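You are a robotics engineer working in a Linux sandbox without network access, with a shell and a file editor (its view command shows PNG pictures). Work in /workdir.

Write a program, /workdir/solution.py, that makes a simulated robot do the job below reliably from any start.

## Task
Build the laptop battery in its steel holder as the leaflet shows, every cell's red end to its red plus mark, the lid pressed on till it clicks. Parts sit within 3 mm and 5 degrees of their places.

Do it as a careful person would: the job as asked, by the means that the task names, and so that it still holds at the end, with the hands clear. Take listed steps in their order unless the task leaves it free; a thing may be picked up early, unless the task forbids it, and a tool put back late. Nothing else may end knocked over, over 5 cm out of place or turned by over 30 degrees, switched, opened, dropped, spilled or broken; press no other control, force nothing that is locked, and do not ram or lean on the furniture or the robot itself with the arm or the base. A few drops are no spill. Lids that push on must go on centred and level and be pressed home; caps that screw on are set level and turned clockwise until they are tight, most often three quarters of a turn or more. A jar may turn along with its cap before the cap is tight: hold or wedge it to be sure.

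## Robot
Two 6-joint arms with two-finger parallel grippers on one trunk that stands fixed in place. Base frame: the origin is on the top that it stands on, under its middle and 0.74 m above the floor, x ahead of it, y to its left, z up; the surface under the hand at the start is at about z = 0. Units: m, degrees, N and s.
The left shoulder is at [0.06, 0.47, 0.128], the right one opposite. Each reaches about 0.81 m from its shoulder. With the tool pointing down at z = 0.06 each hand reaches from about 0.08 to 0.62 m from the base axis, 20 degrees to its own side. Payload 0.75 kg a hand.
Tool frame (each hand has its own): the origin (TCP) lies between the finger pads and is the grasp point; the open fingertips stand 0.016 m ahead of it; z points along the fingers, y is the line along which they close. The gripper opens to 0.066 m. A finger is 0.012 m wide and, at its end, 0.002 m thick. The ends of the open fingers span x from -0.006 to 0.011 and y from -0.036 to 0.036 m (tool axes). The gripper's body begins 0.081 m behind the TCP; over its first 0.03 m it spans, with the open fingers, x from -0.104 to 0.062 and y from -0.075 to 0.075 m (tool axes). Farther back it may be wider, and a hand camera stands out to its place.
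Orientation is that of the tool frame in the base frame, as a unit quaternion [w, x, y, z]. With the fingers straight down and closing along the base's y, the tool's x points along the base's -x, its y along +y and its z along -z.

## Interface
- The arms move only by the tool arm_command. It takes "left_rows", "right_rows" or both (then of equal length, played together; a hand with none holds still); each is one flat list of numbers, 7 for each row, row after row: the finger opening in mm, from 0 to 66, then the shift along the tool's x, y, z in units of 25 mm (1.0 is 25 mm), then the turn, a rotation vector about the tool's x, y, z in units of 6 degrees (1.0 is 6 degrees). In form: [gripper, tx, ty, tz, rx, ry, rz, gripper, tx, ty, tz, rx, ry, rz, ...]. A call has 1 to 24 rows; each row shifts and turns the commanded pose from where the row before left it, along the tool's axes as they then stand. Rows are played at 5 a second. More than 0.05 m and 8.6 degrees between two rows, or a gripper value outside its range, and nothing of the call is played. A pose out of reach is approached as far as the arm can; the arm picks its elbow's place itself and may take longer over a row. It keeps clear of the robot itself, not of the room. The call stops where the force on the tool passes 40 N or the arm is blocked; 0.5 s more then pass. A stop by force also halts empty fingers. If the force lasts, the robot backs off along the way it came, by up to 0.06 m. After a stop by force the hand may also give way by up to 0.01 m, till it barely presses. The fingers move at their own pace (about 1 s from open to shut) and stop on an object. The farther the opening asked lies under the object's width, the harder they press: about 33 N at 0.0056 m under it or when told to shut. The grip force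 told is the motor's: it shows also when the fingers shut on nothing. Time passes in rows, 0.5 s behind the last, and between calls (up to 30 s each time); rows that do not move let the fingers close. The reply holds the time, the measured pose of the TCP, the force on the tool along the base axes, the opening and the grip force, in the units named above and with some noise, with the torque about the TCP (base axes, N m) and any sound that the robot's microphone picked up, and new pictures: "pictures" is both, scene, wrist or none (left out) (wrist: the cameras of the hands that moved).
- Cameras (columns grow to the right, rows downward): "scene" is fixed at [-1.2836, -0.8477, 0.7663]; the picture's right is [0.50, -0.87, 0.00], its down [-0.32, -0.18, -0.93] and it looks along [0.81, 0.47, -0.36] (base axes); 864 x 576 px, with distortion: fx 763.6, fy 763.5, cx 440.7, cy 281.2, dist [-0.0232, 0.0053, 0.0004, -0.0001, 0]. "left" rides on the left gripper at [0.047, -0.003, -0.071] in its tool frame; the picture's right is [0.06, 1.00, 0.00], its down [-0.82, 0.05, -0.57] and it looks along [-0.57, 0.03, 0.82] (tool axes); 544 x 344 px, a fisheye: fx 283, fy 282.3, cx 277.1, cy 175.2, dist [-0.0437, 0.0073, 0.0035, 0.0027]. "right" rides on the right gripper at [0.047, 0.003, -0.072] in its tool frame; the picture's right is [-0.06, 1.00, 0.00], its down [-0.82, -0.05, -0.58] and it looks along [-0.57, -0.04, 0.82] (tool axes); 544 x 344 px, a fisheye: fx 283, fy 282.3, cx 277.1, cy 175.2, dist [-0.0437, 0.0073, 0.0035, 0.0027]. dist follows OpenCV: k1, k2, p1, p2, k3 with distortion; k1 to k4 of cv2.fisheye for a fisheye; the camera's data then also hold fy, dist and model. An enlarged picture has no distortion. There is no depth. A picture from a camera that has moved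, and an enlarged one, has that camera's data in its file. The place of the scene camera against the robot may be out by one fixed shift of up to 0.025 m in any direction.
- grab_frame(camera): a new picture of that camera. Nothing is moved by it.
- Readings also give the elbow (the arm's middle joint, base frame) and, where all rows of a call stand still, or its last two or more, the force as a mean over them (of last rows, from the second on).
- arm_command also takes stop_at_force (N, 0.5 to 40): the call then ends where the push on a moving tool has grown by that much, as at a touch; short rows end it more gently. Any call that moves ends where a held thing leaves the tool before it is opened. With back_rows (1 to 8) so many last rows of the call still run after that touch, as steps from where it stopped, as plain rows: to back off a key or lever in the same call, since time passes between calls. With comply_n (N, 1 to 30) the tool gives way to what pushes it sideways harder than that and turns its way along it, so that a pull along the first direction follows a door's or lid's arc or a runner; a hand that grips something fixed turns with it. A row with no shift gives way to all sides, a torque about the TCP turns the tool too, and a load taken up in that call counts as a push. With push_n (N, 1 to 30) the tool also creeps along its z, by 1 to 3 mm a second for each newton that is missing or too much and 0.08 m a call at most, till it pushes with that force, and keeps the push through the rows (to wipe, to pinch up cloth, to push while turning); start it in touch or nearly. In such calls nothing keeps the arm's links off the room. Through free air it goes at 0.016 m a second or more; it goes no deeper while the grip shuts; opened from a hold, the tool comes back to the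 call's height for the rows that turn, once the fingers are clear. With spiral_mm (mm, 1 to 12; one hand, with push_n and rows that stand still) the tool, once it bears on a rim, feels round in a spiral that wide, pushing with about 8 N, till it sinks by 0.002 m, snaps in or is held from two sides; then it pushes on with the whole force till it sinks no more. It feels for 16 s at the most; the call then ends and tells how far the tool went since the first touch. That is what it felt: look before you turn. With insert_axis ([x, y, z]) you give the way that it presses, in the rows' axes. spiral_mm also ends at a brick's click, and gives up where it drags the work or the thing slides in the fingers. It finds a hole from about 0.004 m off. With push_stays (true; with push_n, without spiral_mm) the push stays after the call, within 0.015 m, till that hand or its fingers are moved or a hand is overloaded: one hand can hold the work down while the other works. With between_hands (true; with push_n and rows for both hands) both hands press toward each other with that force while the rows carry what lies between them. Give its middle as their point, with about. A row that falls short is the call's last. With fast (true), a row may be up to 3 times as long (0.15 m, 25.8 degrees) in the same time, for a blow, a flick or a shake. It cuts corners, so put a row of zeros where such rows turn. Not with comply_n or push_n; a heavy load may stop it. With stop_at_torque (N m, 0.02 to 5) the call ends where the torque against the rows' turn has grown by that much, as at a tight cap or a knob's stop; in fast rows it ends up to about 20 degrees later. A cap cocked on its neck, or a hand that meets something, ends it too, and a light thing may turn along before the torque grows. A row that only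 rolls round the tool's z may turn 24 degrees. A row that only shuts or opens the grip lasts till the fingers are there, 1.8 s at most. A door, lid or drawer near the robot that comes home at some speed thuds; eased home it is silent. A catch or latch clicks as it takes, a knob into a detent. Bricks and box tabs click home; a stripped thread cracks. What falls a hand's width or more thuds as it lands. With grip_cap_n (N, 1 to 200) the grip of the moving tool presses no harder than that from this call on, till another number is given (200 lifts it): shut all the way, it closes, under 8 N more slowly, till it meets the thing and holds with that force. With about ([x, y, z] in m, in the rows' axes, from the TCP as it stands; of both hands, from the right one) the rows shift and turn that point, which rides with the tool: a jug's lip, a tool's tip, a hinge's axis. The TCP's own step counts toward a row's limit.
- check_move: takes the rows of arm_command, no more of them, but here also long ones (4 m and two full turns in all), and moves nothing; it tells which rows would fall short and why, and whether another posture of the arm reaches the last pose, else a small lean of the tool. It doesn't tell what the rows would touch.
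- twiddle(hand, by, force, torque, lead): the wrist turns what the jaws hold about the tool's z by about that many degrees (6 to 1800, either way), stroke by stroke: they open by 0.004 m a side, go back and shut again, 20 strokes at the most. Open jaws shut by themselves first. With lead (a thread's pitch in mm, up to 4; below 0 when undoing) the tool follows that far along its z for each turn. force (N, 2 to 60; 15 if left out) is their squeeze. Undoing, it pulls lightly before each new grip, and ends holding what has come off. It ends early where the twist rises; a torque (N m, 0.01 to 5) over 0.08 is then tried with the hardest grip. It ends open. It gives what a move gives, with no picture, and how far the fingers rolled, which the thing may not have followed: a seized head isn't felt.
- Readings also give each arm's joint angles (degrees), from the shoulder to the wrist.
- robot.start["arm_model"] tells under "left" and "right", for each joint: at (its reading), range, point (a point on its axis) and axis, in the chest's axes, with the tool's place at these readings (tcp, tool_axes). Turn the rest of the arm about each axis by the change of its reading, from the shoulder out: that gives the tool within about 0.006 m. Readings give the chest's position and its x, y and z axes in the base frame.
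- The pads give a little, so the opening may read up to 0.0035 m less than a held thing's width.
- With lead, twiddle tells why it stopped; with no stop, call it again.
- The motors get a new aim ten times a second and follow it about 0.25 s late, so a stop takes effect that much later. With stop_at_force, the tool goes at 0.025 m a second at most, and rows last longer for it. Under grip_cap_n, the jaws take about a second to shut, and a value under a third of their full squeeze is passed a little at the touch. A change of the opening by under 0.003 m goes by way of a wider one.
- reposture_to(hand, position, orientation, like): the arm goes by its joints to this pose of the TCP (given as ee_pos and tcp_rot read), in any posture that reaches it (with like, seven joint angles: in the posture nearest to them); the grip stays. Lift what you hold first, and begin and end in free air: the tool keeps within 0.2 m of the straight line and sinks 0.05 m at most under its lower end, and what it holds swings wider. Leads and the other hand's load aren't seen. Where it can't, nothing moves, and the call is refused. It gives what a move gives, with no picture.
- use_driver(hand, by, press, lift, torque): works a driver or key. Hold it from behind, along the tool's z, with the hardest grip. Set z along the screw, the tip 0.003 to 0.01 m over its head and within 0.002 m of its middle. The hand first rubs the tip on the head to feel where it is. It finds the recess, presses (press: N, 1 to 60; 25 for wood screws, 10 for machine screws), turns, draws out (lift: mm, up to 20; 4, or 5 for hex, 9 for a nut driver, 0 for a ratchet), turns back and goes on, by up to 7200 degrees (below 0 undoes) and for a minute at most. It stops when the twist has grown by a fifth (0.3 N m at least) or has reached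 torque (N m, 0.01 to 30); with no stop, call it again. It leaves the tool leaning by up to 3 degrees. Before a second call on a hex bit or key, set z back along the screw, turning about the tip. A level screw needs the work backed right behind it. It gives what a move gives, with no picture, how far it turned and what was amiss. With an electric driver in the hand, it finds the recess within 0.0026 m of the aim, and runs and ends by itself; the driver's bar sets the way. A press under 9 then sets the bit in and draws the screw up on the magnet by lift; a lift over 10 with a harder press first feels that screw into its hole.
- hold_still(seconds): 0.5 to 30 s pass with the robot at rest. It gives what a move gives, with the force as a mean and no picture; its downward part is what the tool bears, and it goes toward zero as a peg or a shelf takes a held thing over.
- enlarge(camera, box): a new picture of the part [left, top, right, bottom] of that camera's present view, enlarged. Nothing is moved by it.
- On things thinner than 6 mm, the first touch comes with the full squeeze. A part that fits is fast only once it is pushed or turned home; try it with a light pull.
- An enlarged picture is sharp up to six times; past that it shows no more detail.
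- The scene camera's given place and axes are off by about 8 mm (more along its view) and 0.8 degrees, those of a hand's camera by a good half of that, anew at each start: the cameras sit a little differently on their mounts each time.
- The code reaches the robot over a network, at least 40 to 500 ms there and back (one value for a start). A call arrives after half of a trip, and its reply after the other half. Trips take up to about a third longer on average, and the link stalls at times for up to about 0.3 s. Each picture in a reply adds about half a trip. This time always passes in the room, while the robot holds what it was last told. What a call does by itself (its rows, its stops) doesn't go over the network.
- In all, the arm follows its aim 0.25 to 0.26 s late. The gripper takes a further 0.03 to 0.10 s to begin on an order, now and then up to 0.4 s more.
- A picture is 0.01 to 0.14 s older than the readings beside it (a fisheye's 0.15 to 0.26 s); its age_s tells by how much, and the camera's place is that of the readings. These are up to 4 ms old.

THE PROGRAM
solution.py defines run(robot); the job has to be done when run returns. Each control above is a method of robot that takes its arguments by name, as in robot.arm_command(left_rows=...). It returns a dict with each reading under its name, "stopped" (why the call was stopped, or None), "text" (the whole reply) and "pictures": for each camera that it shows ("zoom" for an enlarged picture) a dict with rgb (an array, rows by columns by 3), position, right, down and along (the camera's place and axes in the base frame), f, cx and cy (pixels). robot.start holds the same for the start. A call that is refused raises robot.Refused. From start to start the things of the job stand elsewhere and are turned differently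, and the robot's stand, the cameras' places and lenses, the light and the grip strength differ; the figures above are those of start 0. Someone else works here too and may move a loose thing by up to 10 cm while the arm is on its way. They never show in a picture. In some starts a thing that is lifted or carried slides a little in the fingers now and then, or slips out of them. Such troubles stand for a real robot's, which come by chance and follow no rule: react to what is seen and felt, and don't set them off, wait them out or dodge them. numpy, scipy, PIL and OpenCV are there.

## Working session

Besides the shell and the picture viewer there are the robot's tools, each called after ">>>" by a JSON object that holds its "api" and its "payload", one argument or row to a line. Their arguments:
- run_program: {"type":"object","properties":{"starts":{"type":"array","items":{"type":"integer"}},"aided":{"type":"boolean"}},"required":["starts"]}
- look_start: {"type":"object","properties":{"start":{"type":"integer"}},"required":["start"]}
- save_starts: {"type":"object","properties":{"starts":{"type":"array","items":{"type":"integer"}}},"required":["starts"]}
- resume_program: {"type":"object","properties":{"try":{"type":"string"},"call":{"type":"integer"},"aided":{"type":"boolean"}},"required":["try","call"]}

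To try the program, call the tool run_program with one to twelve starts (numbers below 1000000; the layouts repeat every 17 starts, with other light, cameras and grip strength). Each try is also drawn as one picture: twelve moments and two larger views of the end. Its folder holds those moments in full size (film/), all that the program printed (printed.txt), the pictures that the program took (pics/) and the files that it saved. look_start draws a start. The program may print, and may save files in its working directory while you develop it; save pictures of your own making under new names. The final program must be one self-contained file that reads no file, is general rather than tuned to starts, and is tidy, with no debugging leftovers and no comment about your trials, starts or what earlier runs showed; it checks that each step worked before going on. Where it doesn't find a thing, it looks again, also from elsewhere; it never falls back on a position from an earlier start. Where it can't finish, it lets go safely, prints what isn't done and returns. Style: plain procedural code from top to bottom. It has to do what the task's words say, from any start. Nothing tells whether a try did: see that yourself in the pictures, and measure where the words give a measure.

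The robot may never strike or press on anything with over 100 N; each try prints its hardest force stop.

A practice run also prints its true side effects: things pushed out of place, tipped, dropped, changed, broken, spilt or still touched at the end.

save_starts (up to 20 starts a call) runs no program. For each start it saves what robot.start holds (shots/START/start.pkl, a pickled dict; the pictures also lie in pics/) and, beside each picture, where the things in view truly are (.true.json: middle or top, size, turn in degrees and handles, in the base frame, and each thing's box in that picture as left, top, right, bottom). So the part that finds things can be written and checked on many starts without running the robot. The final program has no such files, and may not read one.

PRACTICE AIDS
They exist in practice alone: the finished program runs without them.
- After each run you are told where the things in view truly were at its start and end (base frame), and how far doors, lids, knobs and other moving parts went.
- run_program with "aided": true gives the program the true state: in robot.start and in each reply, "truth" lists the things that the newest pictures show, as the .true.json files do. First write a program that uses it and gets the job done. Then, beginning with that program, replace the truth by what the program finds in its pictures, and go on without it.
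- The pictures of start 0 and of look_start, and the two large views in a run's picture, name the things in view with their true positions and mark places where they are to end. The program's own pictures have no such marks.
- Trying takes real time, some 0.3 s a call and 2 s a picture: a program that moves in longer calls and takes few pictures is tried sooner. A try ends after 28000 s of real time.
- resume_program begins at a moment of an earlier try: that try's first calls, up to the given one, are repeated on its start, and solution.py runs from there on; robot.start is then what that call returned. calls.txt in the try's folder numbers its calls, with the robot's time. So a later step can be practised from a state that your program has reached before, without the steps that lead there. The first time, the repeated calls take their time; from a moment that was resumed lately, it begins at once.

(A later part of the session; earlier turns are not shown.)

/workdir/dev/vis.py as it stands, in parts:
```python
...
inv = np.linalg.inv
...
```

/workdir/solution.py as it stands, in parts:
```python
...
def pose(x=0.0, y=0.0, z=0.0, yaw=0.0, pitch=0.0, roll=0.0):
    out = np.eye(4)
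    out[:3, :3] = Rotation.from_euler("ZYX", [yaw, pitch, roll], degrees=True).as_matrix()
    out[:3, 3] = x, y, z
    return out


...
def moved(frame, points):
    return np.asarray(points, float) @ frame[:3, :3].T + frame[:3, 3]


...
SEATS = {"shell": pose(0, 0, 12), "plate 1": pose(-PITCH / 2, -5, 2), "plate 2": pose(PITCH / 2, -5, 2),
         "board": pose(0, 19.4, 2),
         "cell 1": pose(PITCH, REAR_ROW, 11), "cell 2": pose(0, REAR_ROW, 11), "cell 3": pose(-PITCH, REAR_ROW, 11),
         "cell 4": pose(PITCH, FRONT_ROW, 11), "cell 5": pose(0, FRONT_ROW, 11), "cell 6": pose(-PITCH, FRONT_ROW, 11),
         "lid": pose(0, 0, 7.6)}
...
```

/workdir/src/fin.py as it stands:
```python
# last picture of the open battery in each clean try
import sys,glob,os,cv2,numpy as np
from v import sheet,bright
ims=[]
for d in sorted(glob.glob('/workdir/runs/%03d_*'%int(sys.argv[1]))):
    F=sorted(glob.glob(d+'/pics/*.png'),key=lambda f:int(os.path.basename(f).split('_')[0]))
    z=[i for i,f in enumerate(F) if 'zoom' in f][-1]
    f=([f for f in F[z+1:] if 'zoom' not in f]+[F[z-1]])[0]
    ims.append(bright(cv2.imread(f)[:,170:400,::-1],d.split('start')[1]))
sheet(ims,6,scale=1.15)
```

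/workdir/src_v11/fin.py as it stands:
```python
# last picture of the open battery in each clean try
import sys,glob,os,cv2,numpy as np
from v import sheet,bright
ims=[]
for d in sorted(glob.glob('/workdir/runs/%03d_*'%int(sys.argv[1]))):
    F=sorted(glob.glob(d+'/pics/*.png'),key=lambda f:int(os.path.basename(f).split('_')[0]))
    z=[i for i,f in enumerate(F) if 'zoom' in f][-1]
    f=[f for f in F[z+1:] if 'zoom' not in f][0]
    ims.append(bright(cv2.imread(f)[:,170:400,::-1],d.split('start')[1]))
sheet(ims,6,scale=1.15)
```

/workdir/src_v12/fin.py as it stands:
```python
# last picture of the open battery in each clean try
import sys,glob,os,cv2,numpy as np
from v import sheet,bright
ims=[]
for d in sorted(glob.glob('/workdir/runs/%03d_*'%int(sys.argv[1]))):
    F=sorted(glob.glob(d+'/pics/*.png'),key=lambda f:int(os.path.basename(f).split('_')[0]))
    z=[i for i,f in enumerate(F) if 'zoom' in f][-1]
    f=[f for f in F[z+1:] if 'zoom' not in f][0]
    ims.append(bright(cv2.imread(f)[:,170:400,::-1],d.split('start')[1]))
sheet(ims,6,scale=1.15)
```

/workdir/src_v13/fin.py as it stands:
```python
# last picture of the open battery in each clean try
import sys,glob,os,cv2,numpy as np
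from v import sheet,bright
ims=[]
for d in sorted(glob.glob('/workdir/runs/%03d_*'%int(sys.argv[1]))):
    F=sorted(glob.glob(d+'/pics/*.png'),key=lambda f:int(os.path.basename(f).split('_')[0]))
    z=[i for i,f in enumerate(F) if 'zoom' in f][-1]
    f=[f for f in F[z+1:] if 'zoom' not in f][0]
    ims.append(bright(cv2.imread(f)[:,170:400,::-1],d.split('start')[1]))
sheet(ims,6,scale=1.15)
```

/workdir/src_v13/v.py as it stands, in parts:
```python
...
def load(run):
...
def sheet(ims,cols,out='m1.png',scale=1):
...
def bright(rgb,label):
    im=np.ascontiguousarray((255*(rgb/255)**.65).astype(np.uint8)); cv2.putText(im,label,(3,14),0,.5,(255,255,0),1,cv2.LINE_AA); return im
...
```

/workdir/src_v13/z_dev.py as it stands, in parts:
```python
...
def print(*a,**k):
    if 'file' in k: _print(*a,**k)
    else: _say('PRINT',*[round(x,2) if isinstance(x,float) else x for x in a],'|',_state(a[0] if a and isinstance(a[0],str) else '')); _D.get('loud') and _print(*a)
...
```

View /workdir/pics/m1.png

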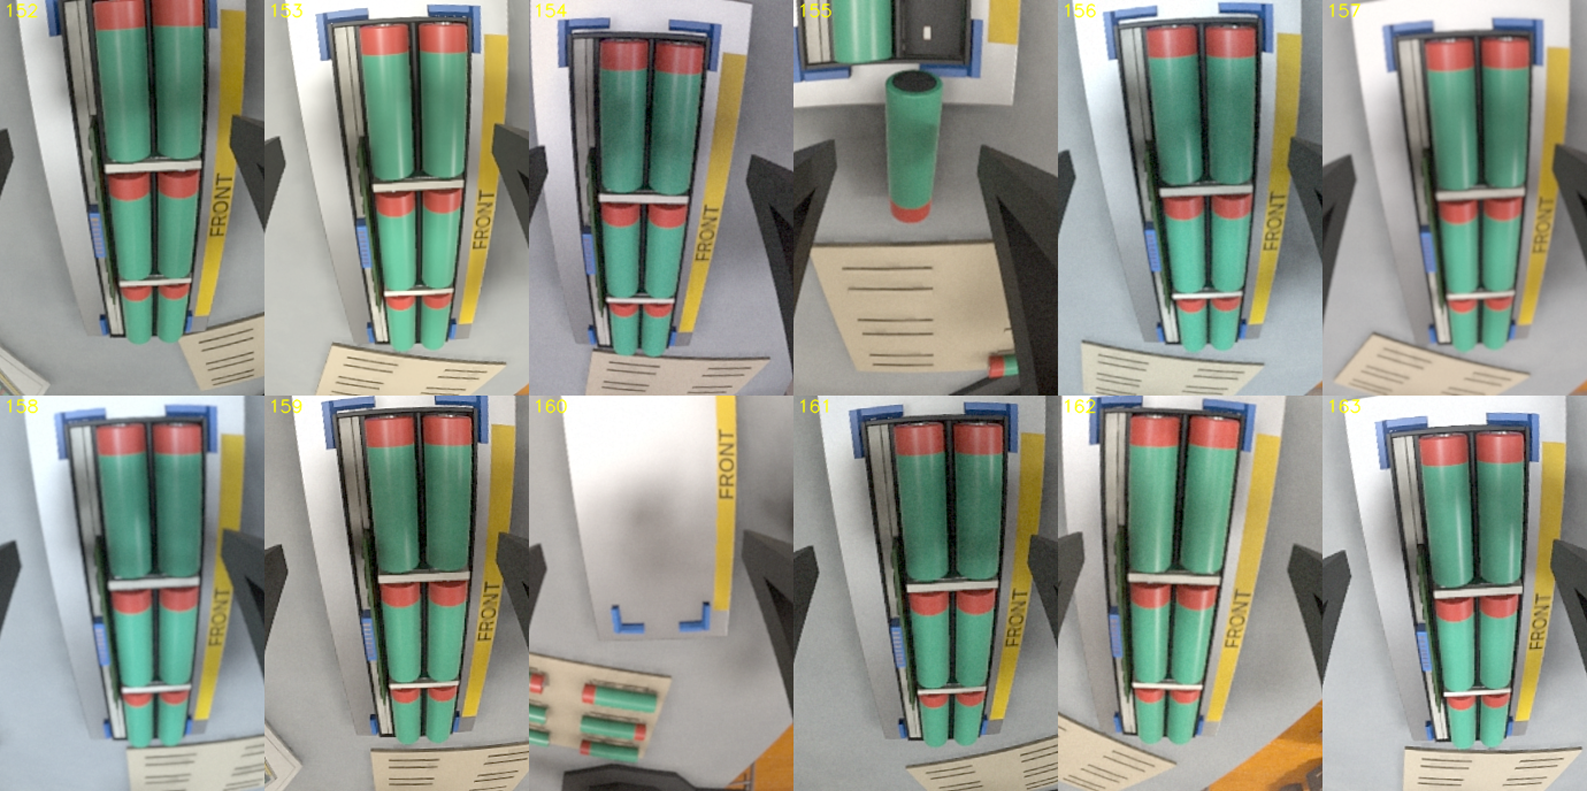

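>>> {"api": "run_program", "payload": {
  "starts": [164,165,166,167,168,169,170,171,172,173,174,175]
}}

```text
start 164: the program ran to its end; ended at 1390 s after 1044 calls; force stops 0; side effects: none; picture: runs/068_start164/film.png
truly, at the start (base frame, m): steel battery holder middle [0.143, 0.021, 0.009], turned -101.0 degrees; lower battery shell middle [-0.023, -0.292, 0.006], turned -93.0 degrees; contact plate middle [0.2, -0.211, 0.014], turned -88.0 degrees; contact plate middle [0.201, -0.251, 0.014], turned -88.0 degrees; protection board middle [0.208, -0.339, 0.013], turned -88.0 degrees; lithium cell middle [0.037, 0.333, 0.014], turned 3.0 degrees; lithium cell middle [0.04, 0.283, 0.014], turned -177.0 degrees; lithium cell middle [0.042, 0.234, 0.014], turned 3.0 degrees; lithium cell middle [0.137, 0.339, 0.014], turned 3.0 degrees; lithium cell middle [0.14, 0.289, 0.014], turned 3.0 degrees; lithium cell middle [0.142, 0.239, 0.014], turned -177.0 degrees; battery lid middle [0.064, -0.242, 0.007], turned -91.0 degrees; slotted parts rack middle [0.203, -0.299, 0.007], turned -88.0 degrees
truly, at the end (base frame, m): steel battery holder middle [0.143, 0.021, 0.009], turned -101.0 degrees; lower battery shell middle [0.143, 0.022, 0.018], turned -101.0 degrees; contact plate middle [0.146, 0.058, 0.022], turned -101.0 degrees; contact plate middle [0.132, -0.013, 0.022], turned -101.0 degrees; protection board middle [0.165, 0.018, 0.022], turned -101.0 degrees; lithium cell middle [0.142, 0.095, 0.023], turned -101.0 degrees; lithium cell middle [0.114, -0.045, 0.023], turned -101.0 degrees; lithium cell middle [0.149, 0.021, 0.023], turned -101.0 degrees; lithium cell middle [0.127, 0.025, 0.023], turned -101.0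 degrees; lithium cell middle [0.163, 0.09, 0.023], turned -101.0 degrees; lithium cell middle [0.135, -0.05, 0.023], turned -101.0 degrees; battery lid middle [0.143, 0.022, 0.028], turned -101.0 degrees; slotted parts rack middle [0.201, -0.303, 0.007], turned -88.0 degrees; cell rack middle [0.091, 0.261, 0.004], turned -84.0 degrees; leaflet middle [0.42, 0.025, 0.133], turned -69.0 degrees
Trouble: stopped in row 23 (left hand): the held thing left the tool; the commanded pose is now the measured one
The battery is built and its lid has clicked.

start 165: the program ran to its end; ended at 1468 s after 1063 calls; force stops 0; side effects: none; picture: runs/068_start165/film.png
truly, at the start (base frame, m): steel battery holder middle [0.142, 0.012, 0.009], turned -103.0 degrees; lower battery shell middle [0.009, -0.286, 0.006], turned -86.0 degrees; contact plate middle [0.213, -0.211, 0.014], turned -75.0 degrees; contact plate middle [0.223, -0.25, 0.014], turned -75.0 degrees; protection board middle [0.247, -0.334, 0.013], turned -75.0 degrees; lithium cell middle [0.084, 0.298, 0.014], turned 14.0 degrees; lithium cell middle [0.096, 0.249, 0.014], turned -166.0 degrees; lithium cell middle [0.107, 0.201, 0.014], turned 14.0 degrees; lithium cell middle [0.181, 0.321, 0.014], turned 14.0 degrees; lithium cell middle [0.193, 0.273, 0.014], turned 14.0 degrees; lithium cell middle [0.204, 0.224, 0.014], turned -166.0 degrees; battery lid middle [0.09, -0.288, 0.007], turned -91.0 degrees; leaflet middle [0.411, 0.056, 0.133], turned -83.0 degrees; cell rack middle [0.144, 0.261, 0.004], turned -76.0 degrees; slotted parts rack middle [0.235, -0.296, 0.007], turned -75.0 degrees
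truly, at the end (base frame, m): steel battery holder middle [0.142, 0.012, 0.009], turned -103.0 degrees; lower battery shell middle [0.142, 0.011, 0.018], turned -103.0 degrees; contact plate middle [0.145, 0.047, 0.022], turned -103.0 degrees; contact plate middle [0.129, -0.023, 0.022], turned -103.0 degrees; protection board middle [0.163, 0.007, 0.022], turned -103.0 degrees; lithium cell middle [0.141, 0.085, 0.023], turned -102.0 degrees; lithium cell middle [0.111, -0.055, 0.023], turned -103.0 degrees; lithium cell middle [0.148, 0.01, 0.023], turned -103.0 degrees; lithium cell middle [0.126, 0.015, 0.023], turned -103.0 degrees; lithium cell middle [0.164, 0.08, 0.023], turned -103.0 degrees; lithium cell middle [0.132, -0.06, 0.023], turned -103.0 degrees; battery lid middle [0.142, 0.011, 0.028], turned -103.0 degrees; slotted parts rack middle [0.232, -0.299, 0.007], turned -75.0 degrees; cell rack middle [0.144, 0.261, 0.004], turned -76.0 degrees; leaflet middle [0.411, 0.056, 0.133], turned -83.0 degrees
Trouble: stopped in row 1 (right hand): the held thing left the tool; the commanded pose is now the measured one
The battery is built and its lid has clicked.

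start 166: the program ran to its end; ended at 1264 s after 964 calls; force stops 0; side effects: none; picture: runs/068_start166/film.png
truly, at the start (base frame, m): steel battery holder middle [0.149, 0.019, 0.009], turned -102.0 degrees; lower battery shell middle [-0.009, -0.232, 0.006], turned -80.0 degrees; contact plate middle [0.192, -0.215, 0.014], turned -86.0 degrees; contact plate middle [0.195, -0.255, 0.014], turned -86.0 degrees; protection board middle [0.204, -0.343, 0.013], turned -86.0 degrees; lithium cell middle [0.063, 0.334, 0.014], turned -6.0 degrees; lithium cell middle [0.058, 0.284, 0.014], turned 174.0 degrees; lithium cell middle [0.053, 0.234, 0.014], turned -6.0 degrees; lithium cell middle [0.163, 0.323, 0.014], turned -6.0 degrees; lithium cell middle [0.157, 0.273, 0.014], turned -6.0 degrees; lithium cell middle [0.152, 0.224, 0.014], turned 174.0 degrees; battery lid middle [0.091, -0.295, 0.007], turned -89.0 degrees; leaflet middle [0.415, -0.046, 0.133], turned -72.0 degrees; cell rack middle [0.108, 0.279, 0.004], turned -96.0 degrees; slotted parts rack middle [0.199, -0.303, 0.007], turned -86.0 degrees
truly, at the end (base frame, m): steel battery holder middle [0.149, 0.019, 0.009], turned -102.0 degrees; lower battery shell middle [0.148, 0.019, 0.018], turned -102.0 degrees; contact plate middle [0.151, 0.055, 0.022], turned -102.0 degrees; contact plate middle [0.136, -0.016, 0.022], turned -102.0 degrees; protection board middle [0.169, 0.014, 0.022], turned -102.0 degrees; lithium cell middle [0.147, 0.092, 0.023], turned -102.0 degrees; lithium cell middle [0.118, -0.048, 0.023], turned -102.0 degrees; lithium cell middle [0.154, 0.017, 0.023], turned -102.0 degrees; lithium cell middle [0.133, 0.022, 0.023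], turned -102.0 degrees; lithium cell middle [0.169, 0.087, 0.023], turned -102.0 degrees; lithium cell middle [0.138, -0.053, 0.023], turned -102.0 degrees; battery lid middle [0.148, 0.019, 0.028], turned -102.0 degrees; slotted parts rack middle [0.195, -0.309, 0.007], turned -86.0 degrees; cell rack middle [0.105, 0.26, 0.004], turned -91.0 degrees; leaflet middle [0.415, -0.046, 0.133], turned -72.0 degrees
Trouble: cell 2 is not where it was seen
The battery is built and its lid has clicked.

start 167: the program ran to its end; ended at 1306 s after 880 calls; force stops 0; side effects: none; picture: runs/068_start167/film.png
truly, at the start (base frame, m): steel battery holder middle [0.15, -0.002, 0.009], turned -70.0 degrees; lower battery shell middle [0.006, -0.265, 0.006], turned -98.0 degrees; contact plate middle [0.187, -0.217, 0.014], turned -77.0 degrees; contact plate middle [0.196, -0.256, 0.014], turned -77.0 degrees; protection board middle [0.218, -0.342, 0.013], turned -77.0 degrees; lithium cell middle [0.012, 0.296, 0.014], turned 6.0 degrees; lithium cell middle [0.017, 0.246, 0.014], turned -174.0 degrees; lithium cell middle [0.023, 0.196, 0.014], turned 6.0 degrees; lithium cell middle [0.112, 0.306, 0.014], turned 6.0 degrees; lithium cell middle [0.117, 0.256, 0.014], turned 6.0 degrees; lithium cell middle [0.122, 0.207, 0.014], turned -174.0 degrees; battery lid middle [0.103, -0.281, 0.007], turned -93.0 degrees; leaflet middle [0.41, 0.028, 0.133], turned -91.0 degrees; slotted parts rack middle [0.206, -0.303, 0.007], turned -77.0 degrees; cell rack middle [0.067, 0.251, 0.004], turned -84.0 degrees
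truly, at the end (base frame, m): steel battery holder middle [0.15, -0.002, 0.009], turned -70.0 degrees; lower battery shell middle [0.15, -0.003, 0.018], turned -70.0 degrees; contact plate middle [0.133, 0.029, 0.022], turned -70.0 degrees; contact plate middle [0.157, -0.038, 0.022], turned -69.0 degrees; protection board middle [0.17, 0.005, 0.022], turned -70.0 degrees; lithium cell middle [0.135, -0.008, 0.023], turned -70.0 degrees; lithium cell middle [0.131, 0.067, 0.023], turned -70.0 degrees; lithium cell middle [0.181, -0.068, 0.023], turned -70.0 degrees; lithium cell middle [0.109, 0.059, 0.023], turned -70.0 degrees; lithium cell middle [0.16, -0.076, 0.023], turned -70.0 degrees; lithium cell middle [0.155, -0.001, 0.023], turned -70.0 degrees; battery lid middle [0.15, -0.003, 0.028], turned -70.0 degrees; slotted parts rack middle [0.204, -0.308, 0.007], turned -77.0 degrees; cell rack middle [0.067, 0.251, 0.004], turned -84.0 degrees; leaflet middle [0.41, 0.028, 0.133], turned -91.0 degrees
Trouble: shell is not where it was seen
Trouble: stopped in row 11 (left hand): the held thing left the tool; the commanded pose is now the measured one
The battery is built and its lid has clicked.

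start 168: the program ran to its end; ended at 1307 s after 996 calls; force stops 0; side effects: none; picture: runs/068_start168/film.png
truly, at the start (base frame, m): steel battery holder middle [0.157, 0.024, 0.009], turned -72.0 degrees; lower battery shell middle [-0.018, -0.26, 0.006], turned -87.0 degrees; contact plate middle [0.227, -0.19, 0.014], turned -94.0 degrees; contact plate middle [0.224, -0.23, 0.014], turned -94.0 degrees; protection board middle [0.221, -0.318, 0.013], turned -94.0 degrees; lithium cell middle [-0.011, 0.311, 0.014], turned 6.0 degrees; lithium cell middle [-0.006, 0.261, 0.014], turned -174.0 degrees; lithium cell middle [-0.001, 0.211, 0.014], turned 6.0 degrees; lithium cell middle [0.088, 0.32, 0.014], turned 6.0 degrees; lithium cell middle [0.093, 0.271, 0.014], turned 6.0 degrees; lithium cell middle [0.098, 0.221, 0.014], turned -174.0 degrees; battery lid middle [0.094, -0.241, 0.007], turned -85.0 degrees; slotted parts rack middle [0.221, -0.278, 0.007], turned -94.0 degrees; cell rack middle [0.043, 0.266, 0.004], turned -84.0 degrees; leaflet middle [0.407, -0.066, 0.133], turned -83.0 degrees
truly, at the end (base frame, m): steel battery holder middle [0.157, 0.024, 0.009], turned -72.0 degrees; lower battery shell middle [0.156, 0.024, 0.018], turned -72.0 degrees; contact plate middle [0.141, 0.057, 0.022], turned -72.0 degrees; contact plate middle [0.163, -0.012, 0.022], turned -72.0 degrees; protection board middle [0.177, 0.03, 0.022], turned -72.0 degrees; lithium cell middle [0.141, 0.019, 0.023], turned -72.0 degrees; lithium cell middle [0.139, 0.094, 0.023], turned -72.0 degrees; lithium cell middle [0.184, -0.043, 0.023], turned -72.0 degrees; lithium cell middle [0.119, 0.087, 0.023], turned -72.0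 degrees; lithium cell middle [0.163, -0.049, 0.023], turned -72.0 degrees; lithium cell middle [0.162, 0.026, 0.023], turned -72.0 degrees; battery lid middle [0.156, 0.024, 0.028], turned -72.0 degrees; slotted parts rack middle [0.218, -0.284, 0.007], turned -94.0 degrees; cell rack middle [0.043, 0.266, 0.004], turned -84.0 degrees; leaflet middle [0.407, -0.066, 0.133], turned -83.0 degrees
The battery is built and its lid has clicked.

start 169: the program ran to its end; ended at 1471 s after 1009 calls; force stops 0; side effects: none; picture: runs/068_start169/film.png
truly, at the start (base frame, m): steel battery holder middle [0.158, 0.019, 0.009], turned -114.0 degrees; lower battery shell middle [-0.019, -0.267, 0.006], turned -84.0 degrees; contact plate middle [0.216, -0.218, 0.014], turned -93.0 degrees; contact plate middle [0.214, -0.258, 0.014], turned -93.0 degrees; protection board middle [0.211, -0.346, 0.013], turned -93.0 degrees; lithium cell middle [0.078, 0.326, 0.014], turned -13.0 degrees; lithium cell middle [0.067, 0.278, 0.014], turned 167.0 degrees; lithium cell middle [0.056, 0.229, 0.014], turned -13.0 degrees; lithium cell middle [0.176, 0.304, 0.014], turned -13.0 degrees; lithium cell middle [0.164, 0.255, 0.014], turned -13.0 degrees; lithium cell middle [0.153, 0.206, 0.014], turned 167.0 degrees; battery lid middle [0.101, -0.27, 0.007], turned -106.0 degrees; leaflet middle [0.44, -0.013, 0.133], turned -96.0 degrees; slotted parts rack middle [0.211, -0.306, 0.007], turned -93.0 degrees; cell rack middle [0.116, 0.266, 0.004], turned -103.0 degrees
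truly, at the end (base frame, m): steel battery holder middle [0.158, 0.019, 0.009], turned -114.0 degrees; lower battery shell middle [0.157, 0.02, 0.018], turned -114.0 degrees; contact plate middle [0.167, 0.055, 0.022], turned -114.0 degrees; contact plate middle [0.139, -0.011, 0.022], turned -114.0 degrees; protection board middle [0.178, 0.011, 0.022], turned -114.0 degrees; lithium cell middle [0.172, 0.092, 0.023], turned -114.0 degrees; lithium cell middle [0.143, 0.027, 0.023], turned -114.0 degrees; lithium cell middle [0.162, 0.017, 0.023], turned -114.0 degrees; lithium cell middle [0.113, -0.039, 0.023], turned -114.0 degrees; lithium cell middle [0.192, 0.083, 0.023], turned -114.0 degrees; lithium cell middle [0.133, -0.048, 0.023], turned -114.0 degrees; battery lid middle [0.157, 0.02, 0.028], turned -114.0 degrees; slotted parts rack middle [0.208, -0.312, 0.007], turned -93.0 degrees; cell rack middle [0.114, 0.248, 0.004], turned -98.0 degrees; leaflet middle [0.44, -0.013, 0.133], turned -96.0 degrees
Trouble: stopped in row 12 (left hand): the held thing left the tool; the commanded pose is now the measured one
The battery is built and its lid has clicked.

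start 170: the program ran to its end; ended at 1574 s after 1156 calls; force stops 0; side effects: none; picture: runs/068_start170/film.png
truly, at the start (base frame, m): steel battery holder middle [0.151, 0.02, 0.009], turned -74.0 degrees; lower battery shell middle [-0.009, -0.273, 0.006], turned -90.0 degrees; contact plate middle [0.189, -0.157, 0.014], turned -95.0 degrees; contact plate middle [0.186, -0.197, 0.014], turned -95.0 degrees; protection board middle [0.181, -0.285, 0.013], turned -95.0 degrees; lithium cell middle [0.052, 0.328, 0.014], turned -8.0 degrees; lithium cell middle [0.045, 0.279, 0.014], turned 172.0 degrees; lithium cell middle [0.038, 0.229, 0.014], turned -8.0 degrees; lithium cell middle [0.151, 0.315, 0.014], turned -8.0 degrees; lithium cell middle [0.144, 0.265, 0.014], turned -8.0 degrees; lithium cell middle [0.138, 0.216, 0.014], turned 172.0 degrees; battery lid middle [0.076, -0.241, 0.007], turned -86.0 degrees; leaflet middle [0.415, -0.091, 0.133], turned -102.0 degrees; slotted parts rack middle [0.182, -0.244, 0.007], turned -95.0 degrees; cell rack middle [0.095, 0.272, 0.004], turned -98.0 degrees
truly, at the end (base frame, m): steel battery holder middle [0.151, 0.02, 0.009], turned -74.0 degrees; lower battery shell middle [0.151, 0.021, 0.018], turned -74.0 degrees; contact plate middle [0.136, 0.054, 0.022], turned 106.0 degrees; contact plate middle [0.156, -0.015, 0.022], turned -74.0 degrees; protection board middle [0.172, 0.027, 0.022], turned -74.0 degrees; lithium cell middle [0.115, 0.085, 0.023], turned -74.0 degrees; lithium cell middle [0.155, -0.052, 0.023], turned -74.0 degrees; lithium cell middle [0.157, 0.023, 0.023], turned -74.0 degrees; lithium cell middle [0.136, 0.016, 0.023], turned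 -74.0 degrees; lithium cell middle [0.136, 0.092, 0.023], turned -74.0 degrees; lithium cell middle [0.177, -0.046, 0.023], turned -74.0 degrees; battery lid middle [0.151, 0.021, 0.028], turned -74.0 degrees; slotted parts rack middle [0.18, -0.251, 0.007], turned -95.0 degrees; cell rack middle [0.092, 0.258, 0.004], turned -94.0 degrees; leaflet middle [0.415, -0.091, 0.133], turned -102.0 degrees
Trouble: stopped in row 7 (right hand): the held thing left the tool; the commanded pose is now the measured one
The battery is built and its lid has clicked.

start 171: the program ran to its end; ended at 1350 s after 956 calls; force stops 0; side effects: none; picture: runs/068_start171/film.png
truly, at the start (base frame, m): steel battery holder middle [0.178, -0.045, 0.009], turned 78.0 degrees; lower battery shell middle [0.251, 0.23, 0.006], turned 87.0 degrees; contact plate middle [0.004, 0.109, 0.014], turned 98.0 degrees; contact plate middle [-0.002, 0.149, 0.014], turned 98.0 degrees; protection board middle [-0.017, 0.235, 0.013], turned 98.0 degrees; lithium cell middle [0.199, -0.37, 0.014], turned 164.0 degrees; lithium cell middle [0.212, -0.322, 0.014], turned -16.0 degrees; lithium cell middle [0.226, -0.274, 0.014], turned 164.0 degrees; lithium cell middle [0.103, -0.343, 0.014], turned 164.0 degrees; lithium cell middle [0.116, -0.295, 0.014], turned 164.0 degrees; lithium cell middle [0.129, -0.247, 0.014], turned -16.0 degrees; battery lid middle [0.165, 0.234, 0.007], turned 90.0 degrees; cell rack middle [0.164, -0.309, 0.004], turned 74.0 degrees
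truly, at the end (base frame, m): steel battery holder middle [0.178, -0.045, 0.009], turned 78.0 degrees; lower battery shell middle [0.177, -0.045, 0.018], turned 78.0 degrees; contact plate middle [0.189, -0.01, 0.022], turned 78.0 degrees; protection board middle [0.156, -0.04, 0.022], turned 78.0 degrees; lithium cell middle [0.192, -0.048, 0.023], turned 78.0 degrees; lithium cell middle [0.185, 0.027, 0.023], turned 78.0 degrees; lithium cell middle [0.208, 0.023, 0.023], turned 78.0 degrees; lithium cell middle [0.171, -0.044, 0.023], turned 78.0 degrees; battery lid middle [0.177, -0.045, 0.028], turned 78.0 degrees; cell rack middle [0.17, -0.286, 0.004], turned 67.0 degrees; slotted parts rack middle [-0.008, 0.203, 0.007], turned 98.0 degrees
Trouble: lid is not where it was seen
The battery is built and its lid has clicked.

start 172: the program ran to its end; ended at 1394 s after 1027 calls; force stops 0; side effects: none; picture: runs/068_start172/film.png
truly, at the start (base frame, m): steel battery holder middle [0.138, 0.007, 0.009], turned -99.0 degrees; lower battery shell middle [-0.004, -0.28, 0.006], turned -93.0 degrees; contact plate middle [0.185, -0.191, 0.014], turned -88.0 degrees; contact plate middle [0.187, -0.231, 0.014], turned -88.0 degrees; protection board middle [0.194, -0.319, 0.013], turned -88.0 degrees; lithium cell middle [0.091, 0.339, 0.014], turned -6.0 degrees; lithium cell middle [0.085, 0.289, 0.014], turned 174.0 degrees; lithium cell middle [0.08, 0.239, 0.014], turned -6.0 degrees; lithium cell middle [0.19, 0.328, 0.014], turned -6.0 degrees; lithium cell middle [0.185, 0.278, 0.014], turned -6.0 degrees; lithium cell middle [0.179, 0.229, 0.014], turned 174.0 degrees; battery lid middle [0.084, -0.274,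 0.007], turned -89.0 degrees; leaflet middle [0.355, -0.066, 0.133], turned -87.0 degrees; cell rack middle [0.135, 0.284, 0.004], turned -96.0 degrees; slotted parts rack middle [0.189, -0.279, 0.007], turned -88.0 degrees
truly, at the end (base frame, m): steel battery holder middle [0.138, 0.007, 0.009], turned -99.0 degrees; lower battery shell middle [0.137, 0.007, 0.018], turned -99.0 degrees; contact plate middle [0.138, 0.043, 0.022], turned -99.0 degrees; contact plate middle [0.127, -0.028, 0.022], turned -99.0 degrees; protection board middle [0.159, 0.004, 0.022], turned -99.0 degrees; lithium cell middle [0.133, 0.08, 0.023], turned -99.0 degrees; lithium cell middle [0.122, 0.01, 0.023], turned -99.0 degrees; lithium cell middle [0.144, 0.006, 0.023], turned -99.0 degrees; lithium cell middle [0.11, -0.062, 0.023], turned -99.0 degrees; lithium cell middle [0.155, 0.077, 0.023], turned -99.0 degrees; lithium cell middle [0.132, -0.065, 0.023], turned -99.0 degrees; battery lid middle [0.137, 0.007, 0.028], turned -99.0 degrees; slotted parts rack middle [0.187, -0.285, 0.007], turned -87.0 degrees; cell rack middle [0.135, 0.266, 0.004], turned -91.0 degrees; leaflet middle [0.355, -0.066, 0.133], turned -87.0 degrees
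The battery is built and its lid has clicked.

start 173: the program ran to its end; ended at 1111 s after 831 calls; force stops 0; side effects: none; picture: runs/068_start173/film.png
truly, at the start (base frame, m): steel battery holder middle [0.142, 0.008, 0.009], turned -76.0 degrees; lower battery shell middle [-0.023, -0.226, 0.006], turned -91.0 degrees; contact plate middle [0.217, -0.163, 0.014], turned -91.0 degrees; contact plate middle [0.217, -0.203, 0.014], turned -91.0 degrees; protection board middle [0.218, -0.291, 0.013], turned -91.0 degrees; lithium cell middle [0.085, 0.324, 0.014], turned -7.0 degrees; lithium cell middle [0.079, 0.274, 0.014], turned 173.0 degrees; lithium cell middle [0.074, 0.224, 0.014], turned -7.0 degrees; lithium cell middle [0.185, 0.312, 0.014], turned -7.0 degrees; lithium cell middle [0.179, 0.262, 0.014], turned -7.0 degrees; lithium cell middle [0.173, 0.213, 0.014], turned 173.0 degrees; battery lid middle [0.106, -0.284, 0.007], turned -96.0 degrees; leaflet middle [0.387, -0.05, 0.133], turned -85.0 degrees; slotted parts rack middle [0.216, -0.251, 0.007], turned -91.0 degrees; cell rack middle [0.129, 0.268, 0.004], turned -97.0 degrees
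truly, at the end (base frame, m): steel battery holder middle [0.142, 0.008, 0.009], turned -76.0 degrees; lower battery shell middle [0.142, 0.008, 0.018], turned -76.0 degrees; contact plate middle [0.129, 0.042, 0.022], turned -77.0 degrees; contact plate middle [0.146, -0.027, 0.022], turned -76.0 degrees; protection board middle [0.164, 0.013, 0.022], turned -76.0 degrees; lithium cell middle [0.109, 0.074, 0.023], turned -76.0 degrees; lithium cell middle [0.126, 0.005, 0.023], turned -76.0 degrees; lithium cell middle [0.148, 0.01, 0.023], turned -76.0 degrees; lithium cell middle [0.144, -0.066, 0.023], turned -76.0 degrees; lithium cell middle [0.131, 0.079, 0.023], turned -76.0 degrees; lithium cell middle [0.165, -0.06, 0.023], turned -76.0 degrees; battery lid middle [0.142, 0.008, 0.028], turned -76.0 degrees; slotted parts rack middle [0.213, -0.259, 0.007], turned -91.0 degrees; cell rack middle [0.129, 0.269, 0.004], turned -97.0 degrees; leaflet middle [0.387, -0.05, 0.133], turned -85.0 degrees
The battery is built and its lid has clicked.

start 174: the program ran to its end; ended at 1202 s after 885 calls; force stops 0; side effects: none; picture: runs/068_start174/film.png
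truly, at the start (base frame, m): steel battery holder middle [0.145, 0.018, 0.009], turned -74.0 degrees; lower battery shell middle [-0.003, -0.273, 0.006], turned -84.0 degrees; contact plate middle [0.208, -0.221, 0.014], turned -74.0 degrees; contact plate middle [0.219, -0.259, 0.014], turned -74.0 degrees; protection board middle [0.246, -0.343, 0.013], turned -74.0 degrees; lithium cell middle [0.105, 0.336, 0.014], turned -21.0 degrees; lithium cell middle [0.086, 0.289, 0.014], turned 159.0 degrees; lithium cell middle [0.068, 0.243, 0.014], turned -21.0 degrees; lithium cell middle [0.198, 0.299, 0.014], turned -21.0 degrees; lithium cell middle [0.18, 0.253, 0.014], turned -21.0 degrees; lithium cell middle [0.161, 0.206, 0.014], turned 159.0 degrees; battery lid middle [0.099, -0.29, 0.007], turned -90.0 degrees; leaflet middle [0.438, -0.034, 0.133], turned -99.0 degrees; slotted parts rack middle [0.232, -0.305, 0.007], turned -74.0 degrees; cell rack middle [0.133, 0.271, 0.004], turned -111.0 degrees
truly, at the end (base frame, m): steel battery holder middle [0.145, 0.018, 0.009], turned -74.0 degrees; lower battery shell middle [0.145, 0.018, 0.018], turned -74.0 degrees; contact plate middle [0.131, 0.051, 0.022], turned -75.0 degrees; contact plate middle [0.15, -0.018, 0.022], turned -74.0 degrees; protection board middle [0.166, 0.024, 0.022], turned -74.0 degrees; lithium cell middle [0.11, 0.082, 0.023], turned -74.0 degrees; lithium cell middle [0.129, 0.014, 0.023], turned -74.0 degrees; lithium cell middle [0.132, 0.088, 0.023], turned -74.0 degrees; lithium cell middle [0.149, -0.056, 0.023], turned -74.0 degrees; lithium cell middle [0.151, 0.019, 0.023], turned -74.0 degrees; lithium cell middle [0.17, -0.05, 0.023], turned -74.0 degrees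; battery lid middle [0.145, 0.018, 0.028], turned -74.0 degrees; slotted parts rack middle [0.229, -0.309, 0.007], turned -74.0 degrees; cell rack middle [0.131, 0.259, 0.004], turned -108.0 degrees; leaflet middle [0.438, -0.034, 0.133], turned -99.0 degrees
Trouble: lid is not where it was seen
The battery is built and its lid has clicked.

start 175: the program ran to its end; ended at 1345 s after 1003 calls; force stops 0; side effects: none; picture: runs/068_start175/film.png
truly, at the start (base frame, m): steel battery holder middle [0.129, 0.031, 0.009], turned -89.0 degrees; lower battery shell middle [0.002, -0.3, 0.006], turned -89.0 degrees; contact plate middle [0.225, -0.195, 0.014], turned -99.0 degrees; contact plate middle [0.218, -0.235, 0.014], turned -99.0 degrees; protection board middle [0.207, -0.322, 0.013], turned -99.0 degrees; lithium cell middle [0.002, 0.343, 0.014], turned 1.0 degrees; lithium cell middle [0.003, 0.293, 0.014], turned -179.0 degrees; lithium cell middle [0.004, 0.243, 0.014], turned 1.0 degrees; lithium cell middle [0.102, 0.345, 0.014], turned 1.0 degrees; lithium cell middle [0.103, 0.295, 0.014], turned 1.0 degrees; lithium cell middle [0.104, 0.245, 0.014], turned -179.0 degrees; battery lid middle [0.112, -0.256, 0.007], turned -89.0 degrees; slotted parts rack middle [0.211, -0.282, 0.007], turned -99.0 degrees; cell rack middle [0.053, 0.294, 0.004], turned -89.0 degrees
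truly, at the end (base frame, m): steel battery holder middle [0.129, 0.031, 0.009], turned -89.0 degrees; lower battery shell middle [0.129, 0.03, 0.018], turned -89.0 degrees; contact plate middle [0.123, 0.066, 0.022], turned -89.0 degrees; contact plate middle [0.124, -0.006, 0.022], turned -89.0 degrees; protection board middle [0.151, 0.031, 0.022], turned -89.0 degrees; lithium cell middle [0.113, 0.03, 0.023], turned -89.0 degrees; lithium cell middle [0.134, 0.103, 0.023], turned -89.0 degrees; lithium cell middle [0.136, -0.041, 0.023], turned -89.0 degrees; lithium cell middle [0.112, 0.102, 0.023], turned -89.0 degrees; lithium cell middle [0.114, -0.042, 0.023], turned -89.0 degrees; lithium cell middle [0.135, 0.03, 0.023], turned -89.0 degrees; battery lid middle [0.129, 0.03, 0.028], turned -89.0 degrees; slotted parts rack middle [0.207, -0.29, 0.007], turned -99.0 degrees; cell rack middle [0.054, 0.259, 0.004], turned -89.0 degrees; leaflet middle [0.381, -0.01, 0.133], turned -87.0 degrees
Trouble: stopped in row 8 (right hand): the held thing left the tool; the commanded pose is now the measured one
Trouble: stopped in row 2 (left hand): the held thing left the tool; the commanded pose is now the measured one
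The battery is built and its lid has clicked.
```

```bash
cd /workdir/src && python fin.py 68 && cp ../pics/m1.png ../pics/m2.png; ls ../runs/068_start170; ls ../runs/068_start170/pics | grep png | sed -n '28,100p' | tr '\n' ' '; cat ../runs/068_start170/printed.txt; python - <<'E'
import json,glob
for f in glob.glob('/workdir/shots/155/pics/000_right.true.json'):
    d=json.load(open(f))
    for t in (d if isinstance(d,list) else d.get('things',d)):
        if 'plate' in str(t)[:60]: print(t)
E
ls /workdir/pics | head -50
```

```text
calls.txt
film
film.png
pics
printed.txt
solution.py
070_right.png 073_right.png 075_right.png 100_right.png 1019_left.png 1021_left.png 1023_left.png 1025_left.png 1027_left.png 102_right.png 1033_left.png 1035_left.png 1036_zoom.png 1059_left.png 1061_left.png 1062_zoom.png 1081_left.png 1082_zoom.png 1087_left.png 1088_zoom.png 1090_left.png 1091_zoom.png 1126_left.png 1127_zoom.png 1129_left.png 1130_zoom.png 1132_left.png 1133_zoom.png 1136_right.png 1138_right.png 1140_right.png 1162_right.png 1164_right.png 1182_right.png 1218_right.png 132_right.png 136_right.png 138_right.png 139_zoom.png 166_right.png 168_right.png 170_right.png 172_right.png 175_right.png 178_right.png 181_right.png 182_zoom.png 185_right.png 189_right.png 191_right.png 193_right.png 195_right.png 197_right.png 201_right.png 202_zoom.png 204_right.png 205_zoom.png 259_right.png 263_right.png 265_right.png 267_right.png 269_right.png 271_right.png 274_right.png 275_zoom.png 277_right.png 278_zoom.png 305_left.png 311_right.png 315_left.png 347_left.png 349_left.png 350_zoom.png Trouble: stopped in row 7 (right hand): the held thing left the tool; the commanded pose is now the measured one
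The battery is built and its lid has clicked.
{'name': 'contact plate', 'centre': [0.185, -0.191, 0.014], 'size': [0.004, 0.04, 0.017], 'yaw': -88.0, 'tilt': 0, 'foot_top_z': [0.005, 0.022], 'box': [53, -22, 93, 30]}
{'name': 'contact plate', 'centre': [0.187, -0.231, 0.014], 'size': [0.004, 0.04, 0.017], 'yaw': -88.0, 'tilt': 0, 'foot_top_z': [0.005, 0.022], 'box': [29, -11, 68, 41]}
ba_c.png
ba_h.png
ba_l.png
ba_r.png
ba_s.png
board.png
m1.png
m2.png
m3.png
plate.png
```

View /workdir/pics/m2.png

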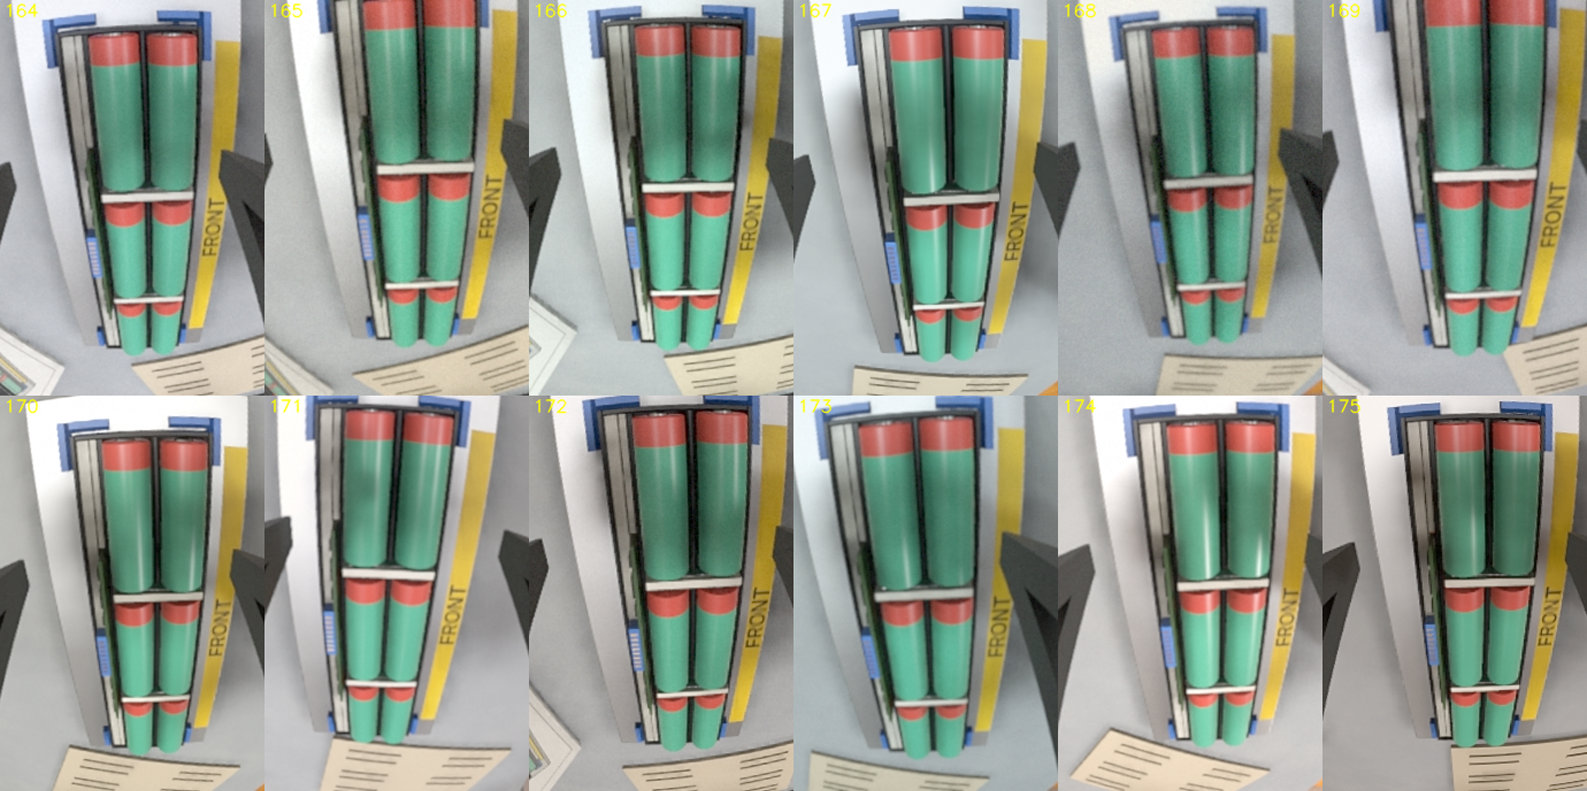

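View /workdir/runs/068_start170/film.png

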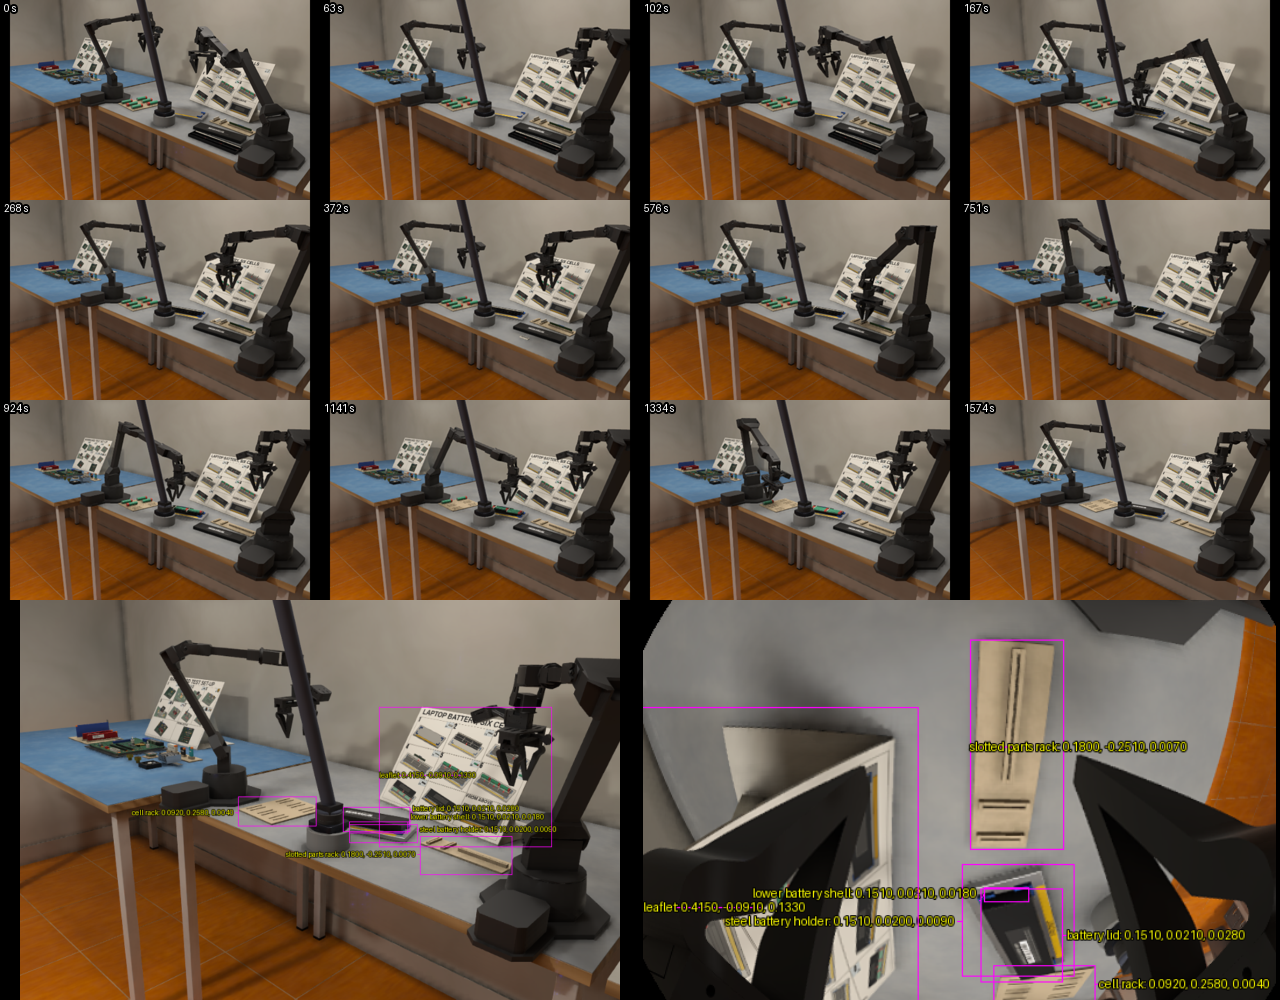

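```bash
cd /workdir/src && python - <<'E'
from v import *
D={164:(-101,[143,21],[143,22],[146,58],[132,-13],[165,18],[142,95],[114,-45],[149,21],[127,25],[163,90],[135,-50],[143,22]),
165:(-103,[142,12],[142,11],[145,47],[129,-23],[163,7],[141,85],[111,-55],[148,10],[126,15],[164,80],[132,-60],[142,11]),
166:(-102,[149,19],[148,19],[151,55],[136,-16],[169,14],[147,92],[118,-48],[154,17],[133,22],[169,87],[138,-53],[148,19]),
167:(-70,[150,-2],[150,-3],[133,29],[157,-38],[170,5],[135,-8],[131,67],[181,-68],[109,59],[160,-76],[155,-1],[150,-3]),
168:(-72,[157,24],[156,24],[141,57],[163,-12],[177,30],[141,19],[139,94],[184,-43],[119,87],[163,-49],[162,26],[156,24]),
169:(-114,[158,19],[157,20],[167,55],[139,-11],[178,11],[172,92],[143,27],[162,17],[113,-39],[192,83],[133,-48],[157,20]),
170:(-74,[151,20],[151,21],[136,54],[156,-15],[172,27],[115,85],[155,-52],[157,23],[136,16],[136,92],[177,-46],[151,21]),
171:(78,[178,-45],[177,-45],[189,-10],[156,-40],[192,-48],[185,27],[208,23],[171,-44],[177,-45]),
172:(-99,[138,7],[137,7],[138,43],[127,-28],[159,4],[133,80],[122,10],[144,6],[110,-62],[155,77],[132,-65],[137,7]),
173:(-76,[142,8],[142,8],[129,42],[146,-27],[164,13],[109,74],[126,5],[148,10],[144,-66],[131,79],[165,-60],[142,8]),
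174:(-74,[145,18],[145,18],[131,51],[150,-18],[166,24],[110,82],[129,14],[132,88],[149,-56],[151,19],[170,-50],[145,18]),
175:(-89,[129,31],[129,30],[123,66],[124,-6],[151,31],[113,30],[134,103],[136,-41],[112,102],[114,-42],[135,30],[129,30])}
S=np.array([v[:2,3]+(0,2.4*(k=='board')) for k,v in SEATS.items()])
for s,(y,h,sh,*P) in D.items():
    o=[]
    for ref in (sh,h):
        Q=moved(inv(pose(*ref,0,y)),np.c_[[sh]+P,np.zeros(len(P)+1)])[:,:2]
        o.append(norm(Q[:,None]-S,axis=2).min(1).max())
    print(s,'worst vs shell %.1f  vs holder %.1f'%tuple(o))
E
ls ../runs/068_start170/pics | grep zoom.png | sort -n | sed -n '8,20p' | tr '\n' ' '; cmp ../solution.py ../runs/068_start170/solution.py && echo same
python - <<'E'
# first picture after each run of five survey pictures that follows the set-up
import glob,os,json,cv2,numpy as np
from v import sheet,bright
ims=[]
for s in (164,165,166,167,169,170,171,174,175):
    F=sorted(glob.glob(f'/workdir/runs/068_start{s}/pics/*.png'),key=lambda f:int(os.path.basename(f).split('_')[0]))
    Z=[json.load(open(f[:-3]+'json'))['position'][2]>0.235 for f in F]
    for i in range(27,len(F)-6):
        if all(Z[i:i+5]) and not Z[i-1]:
            for j in (i-1,i+3): ims.append(cv2.resize(bright(cv2.imread(F[j])[...,::-1],f'{s} '+os.path.basename(F[j])),None,fx=.72,fy=.72,interpolation=cv2.INTER_AREA))
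sheet(ims,4,'m3.png')
F=sorted(glob.glob('/workdir/runs/068_start170/pics/*zoom.png'),key=lambda f:int(os.path.basename(f).split('_')[0]))[8:14]
sheet([bright(cv2.imread(f)[...,::-1],os.path.basename(f)) for f in F],3,'m2.png',.85)
E
```

```text
164 worst vs shell 1.5  vs holder 1.6
165 worst vs shell 1.6  vs holder 1.7
166 worst vs shell 1.1  vs holder 2.0
167 worst vs shell 1.4  vs holder 1.8
168 worst vs shell 0.9  vs holder 1.5
169 worst vs shell 1.2  vs holder 1.7
170 worst vs shell 1.1  vs holder 1.6
171 worst vs shell 1.2  vs holder 2.1
172 worst vs shell 1.1  vs holder 1.1
173 worst vs shell 1.1  vs holder 1.1
174 worst vs shell 1.3  vs holder 1.3
175 worst vs shell 1.0  vs holder 1.2
278_zoom.png 350_zoom.png 381_zoom.png 387_zoom.png 412_zoom.png 440_zoom.png 443_zoom.png 476_zoom.png 482_zoom.png 506_zoom.png 537_zoom.png 545_zoom.png 570_zoom.png same
```

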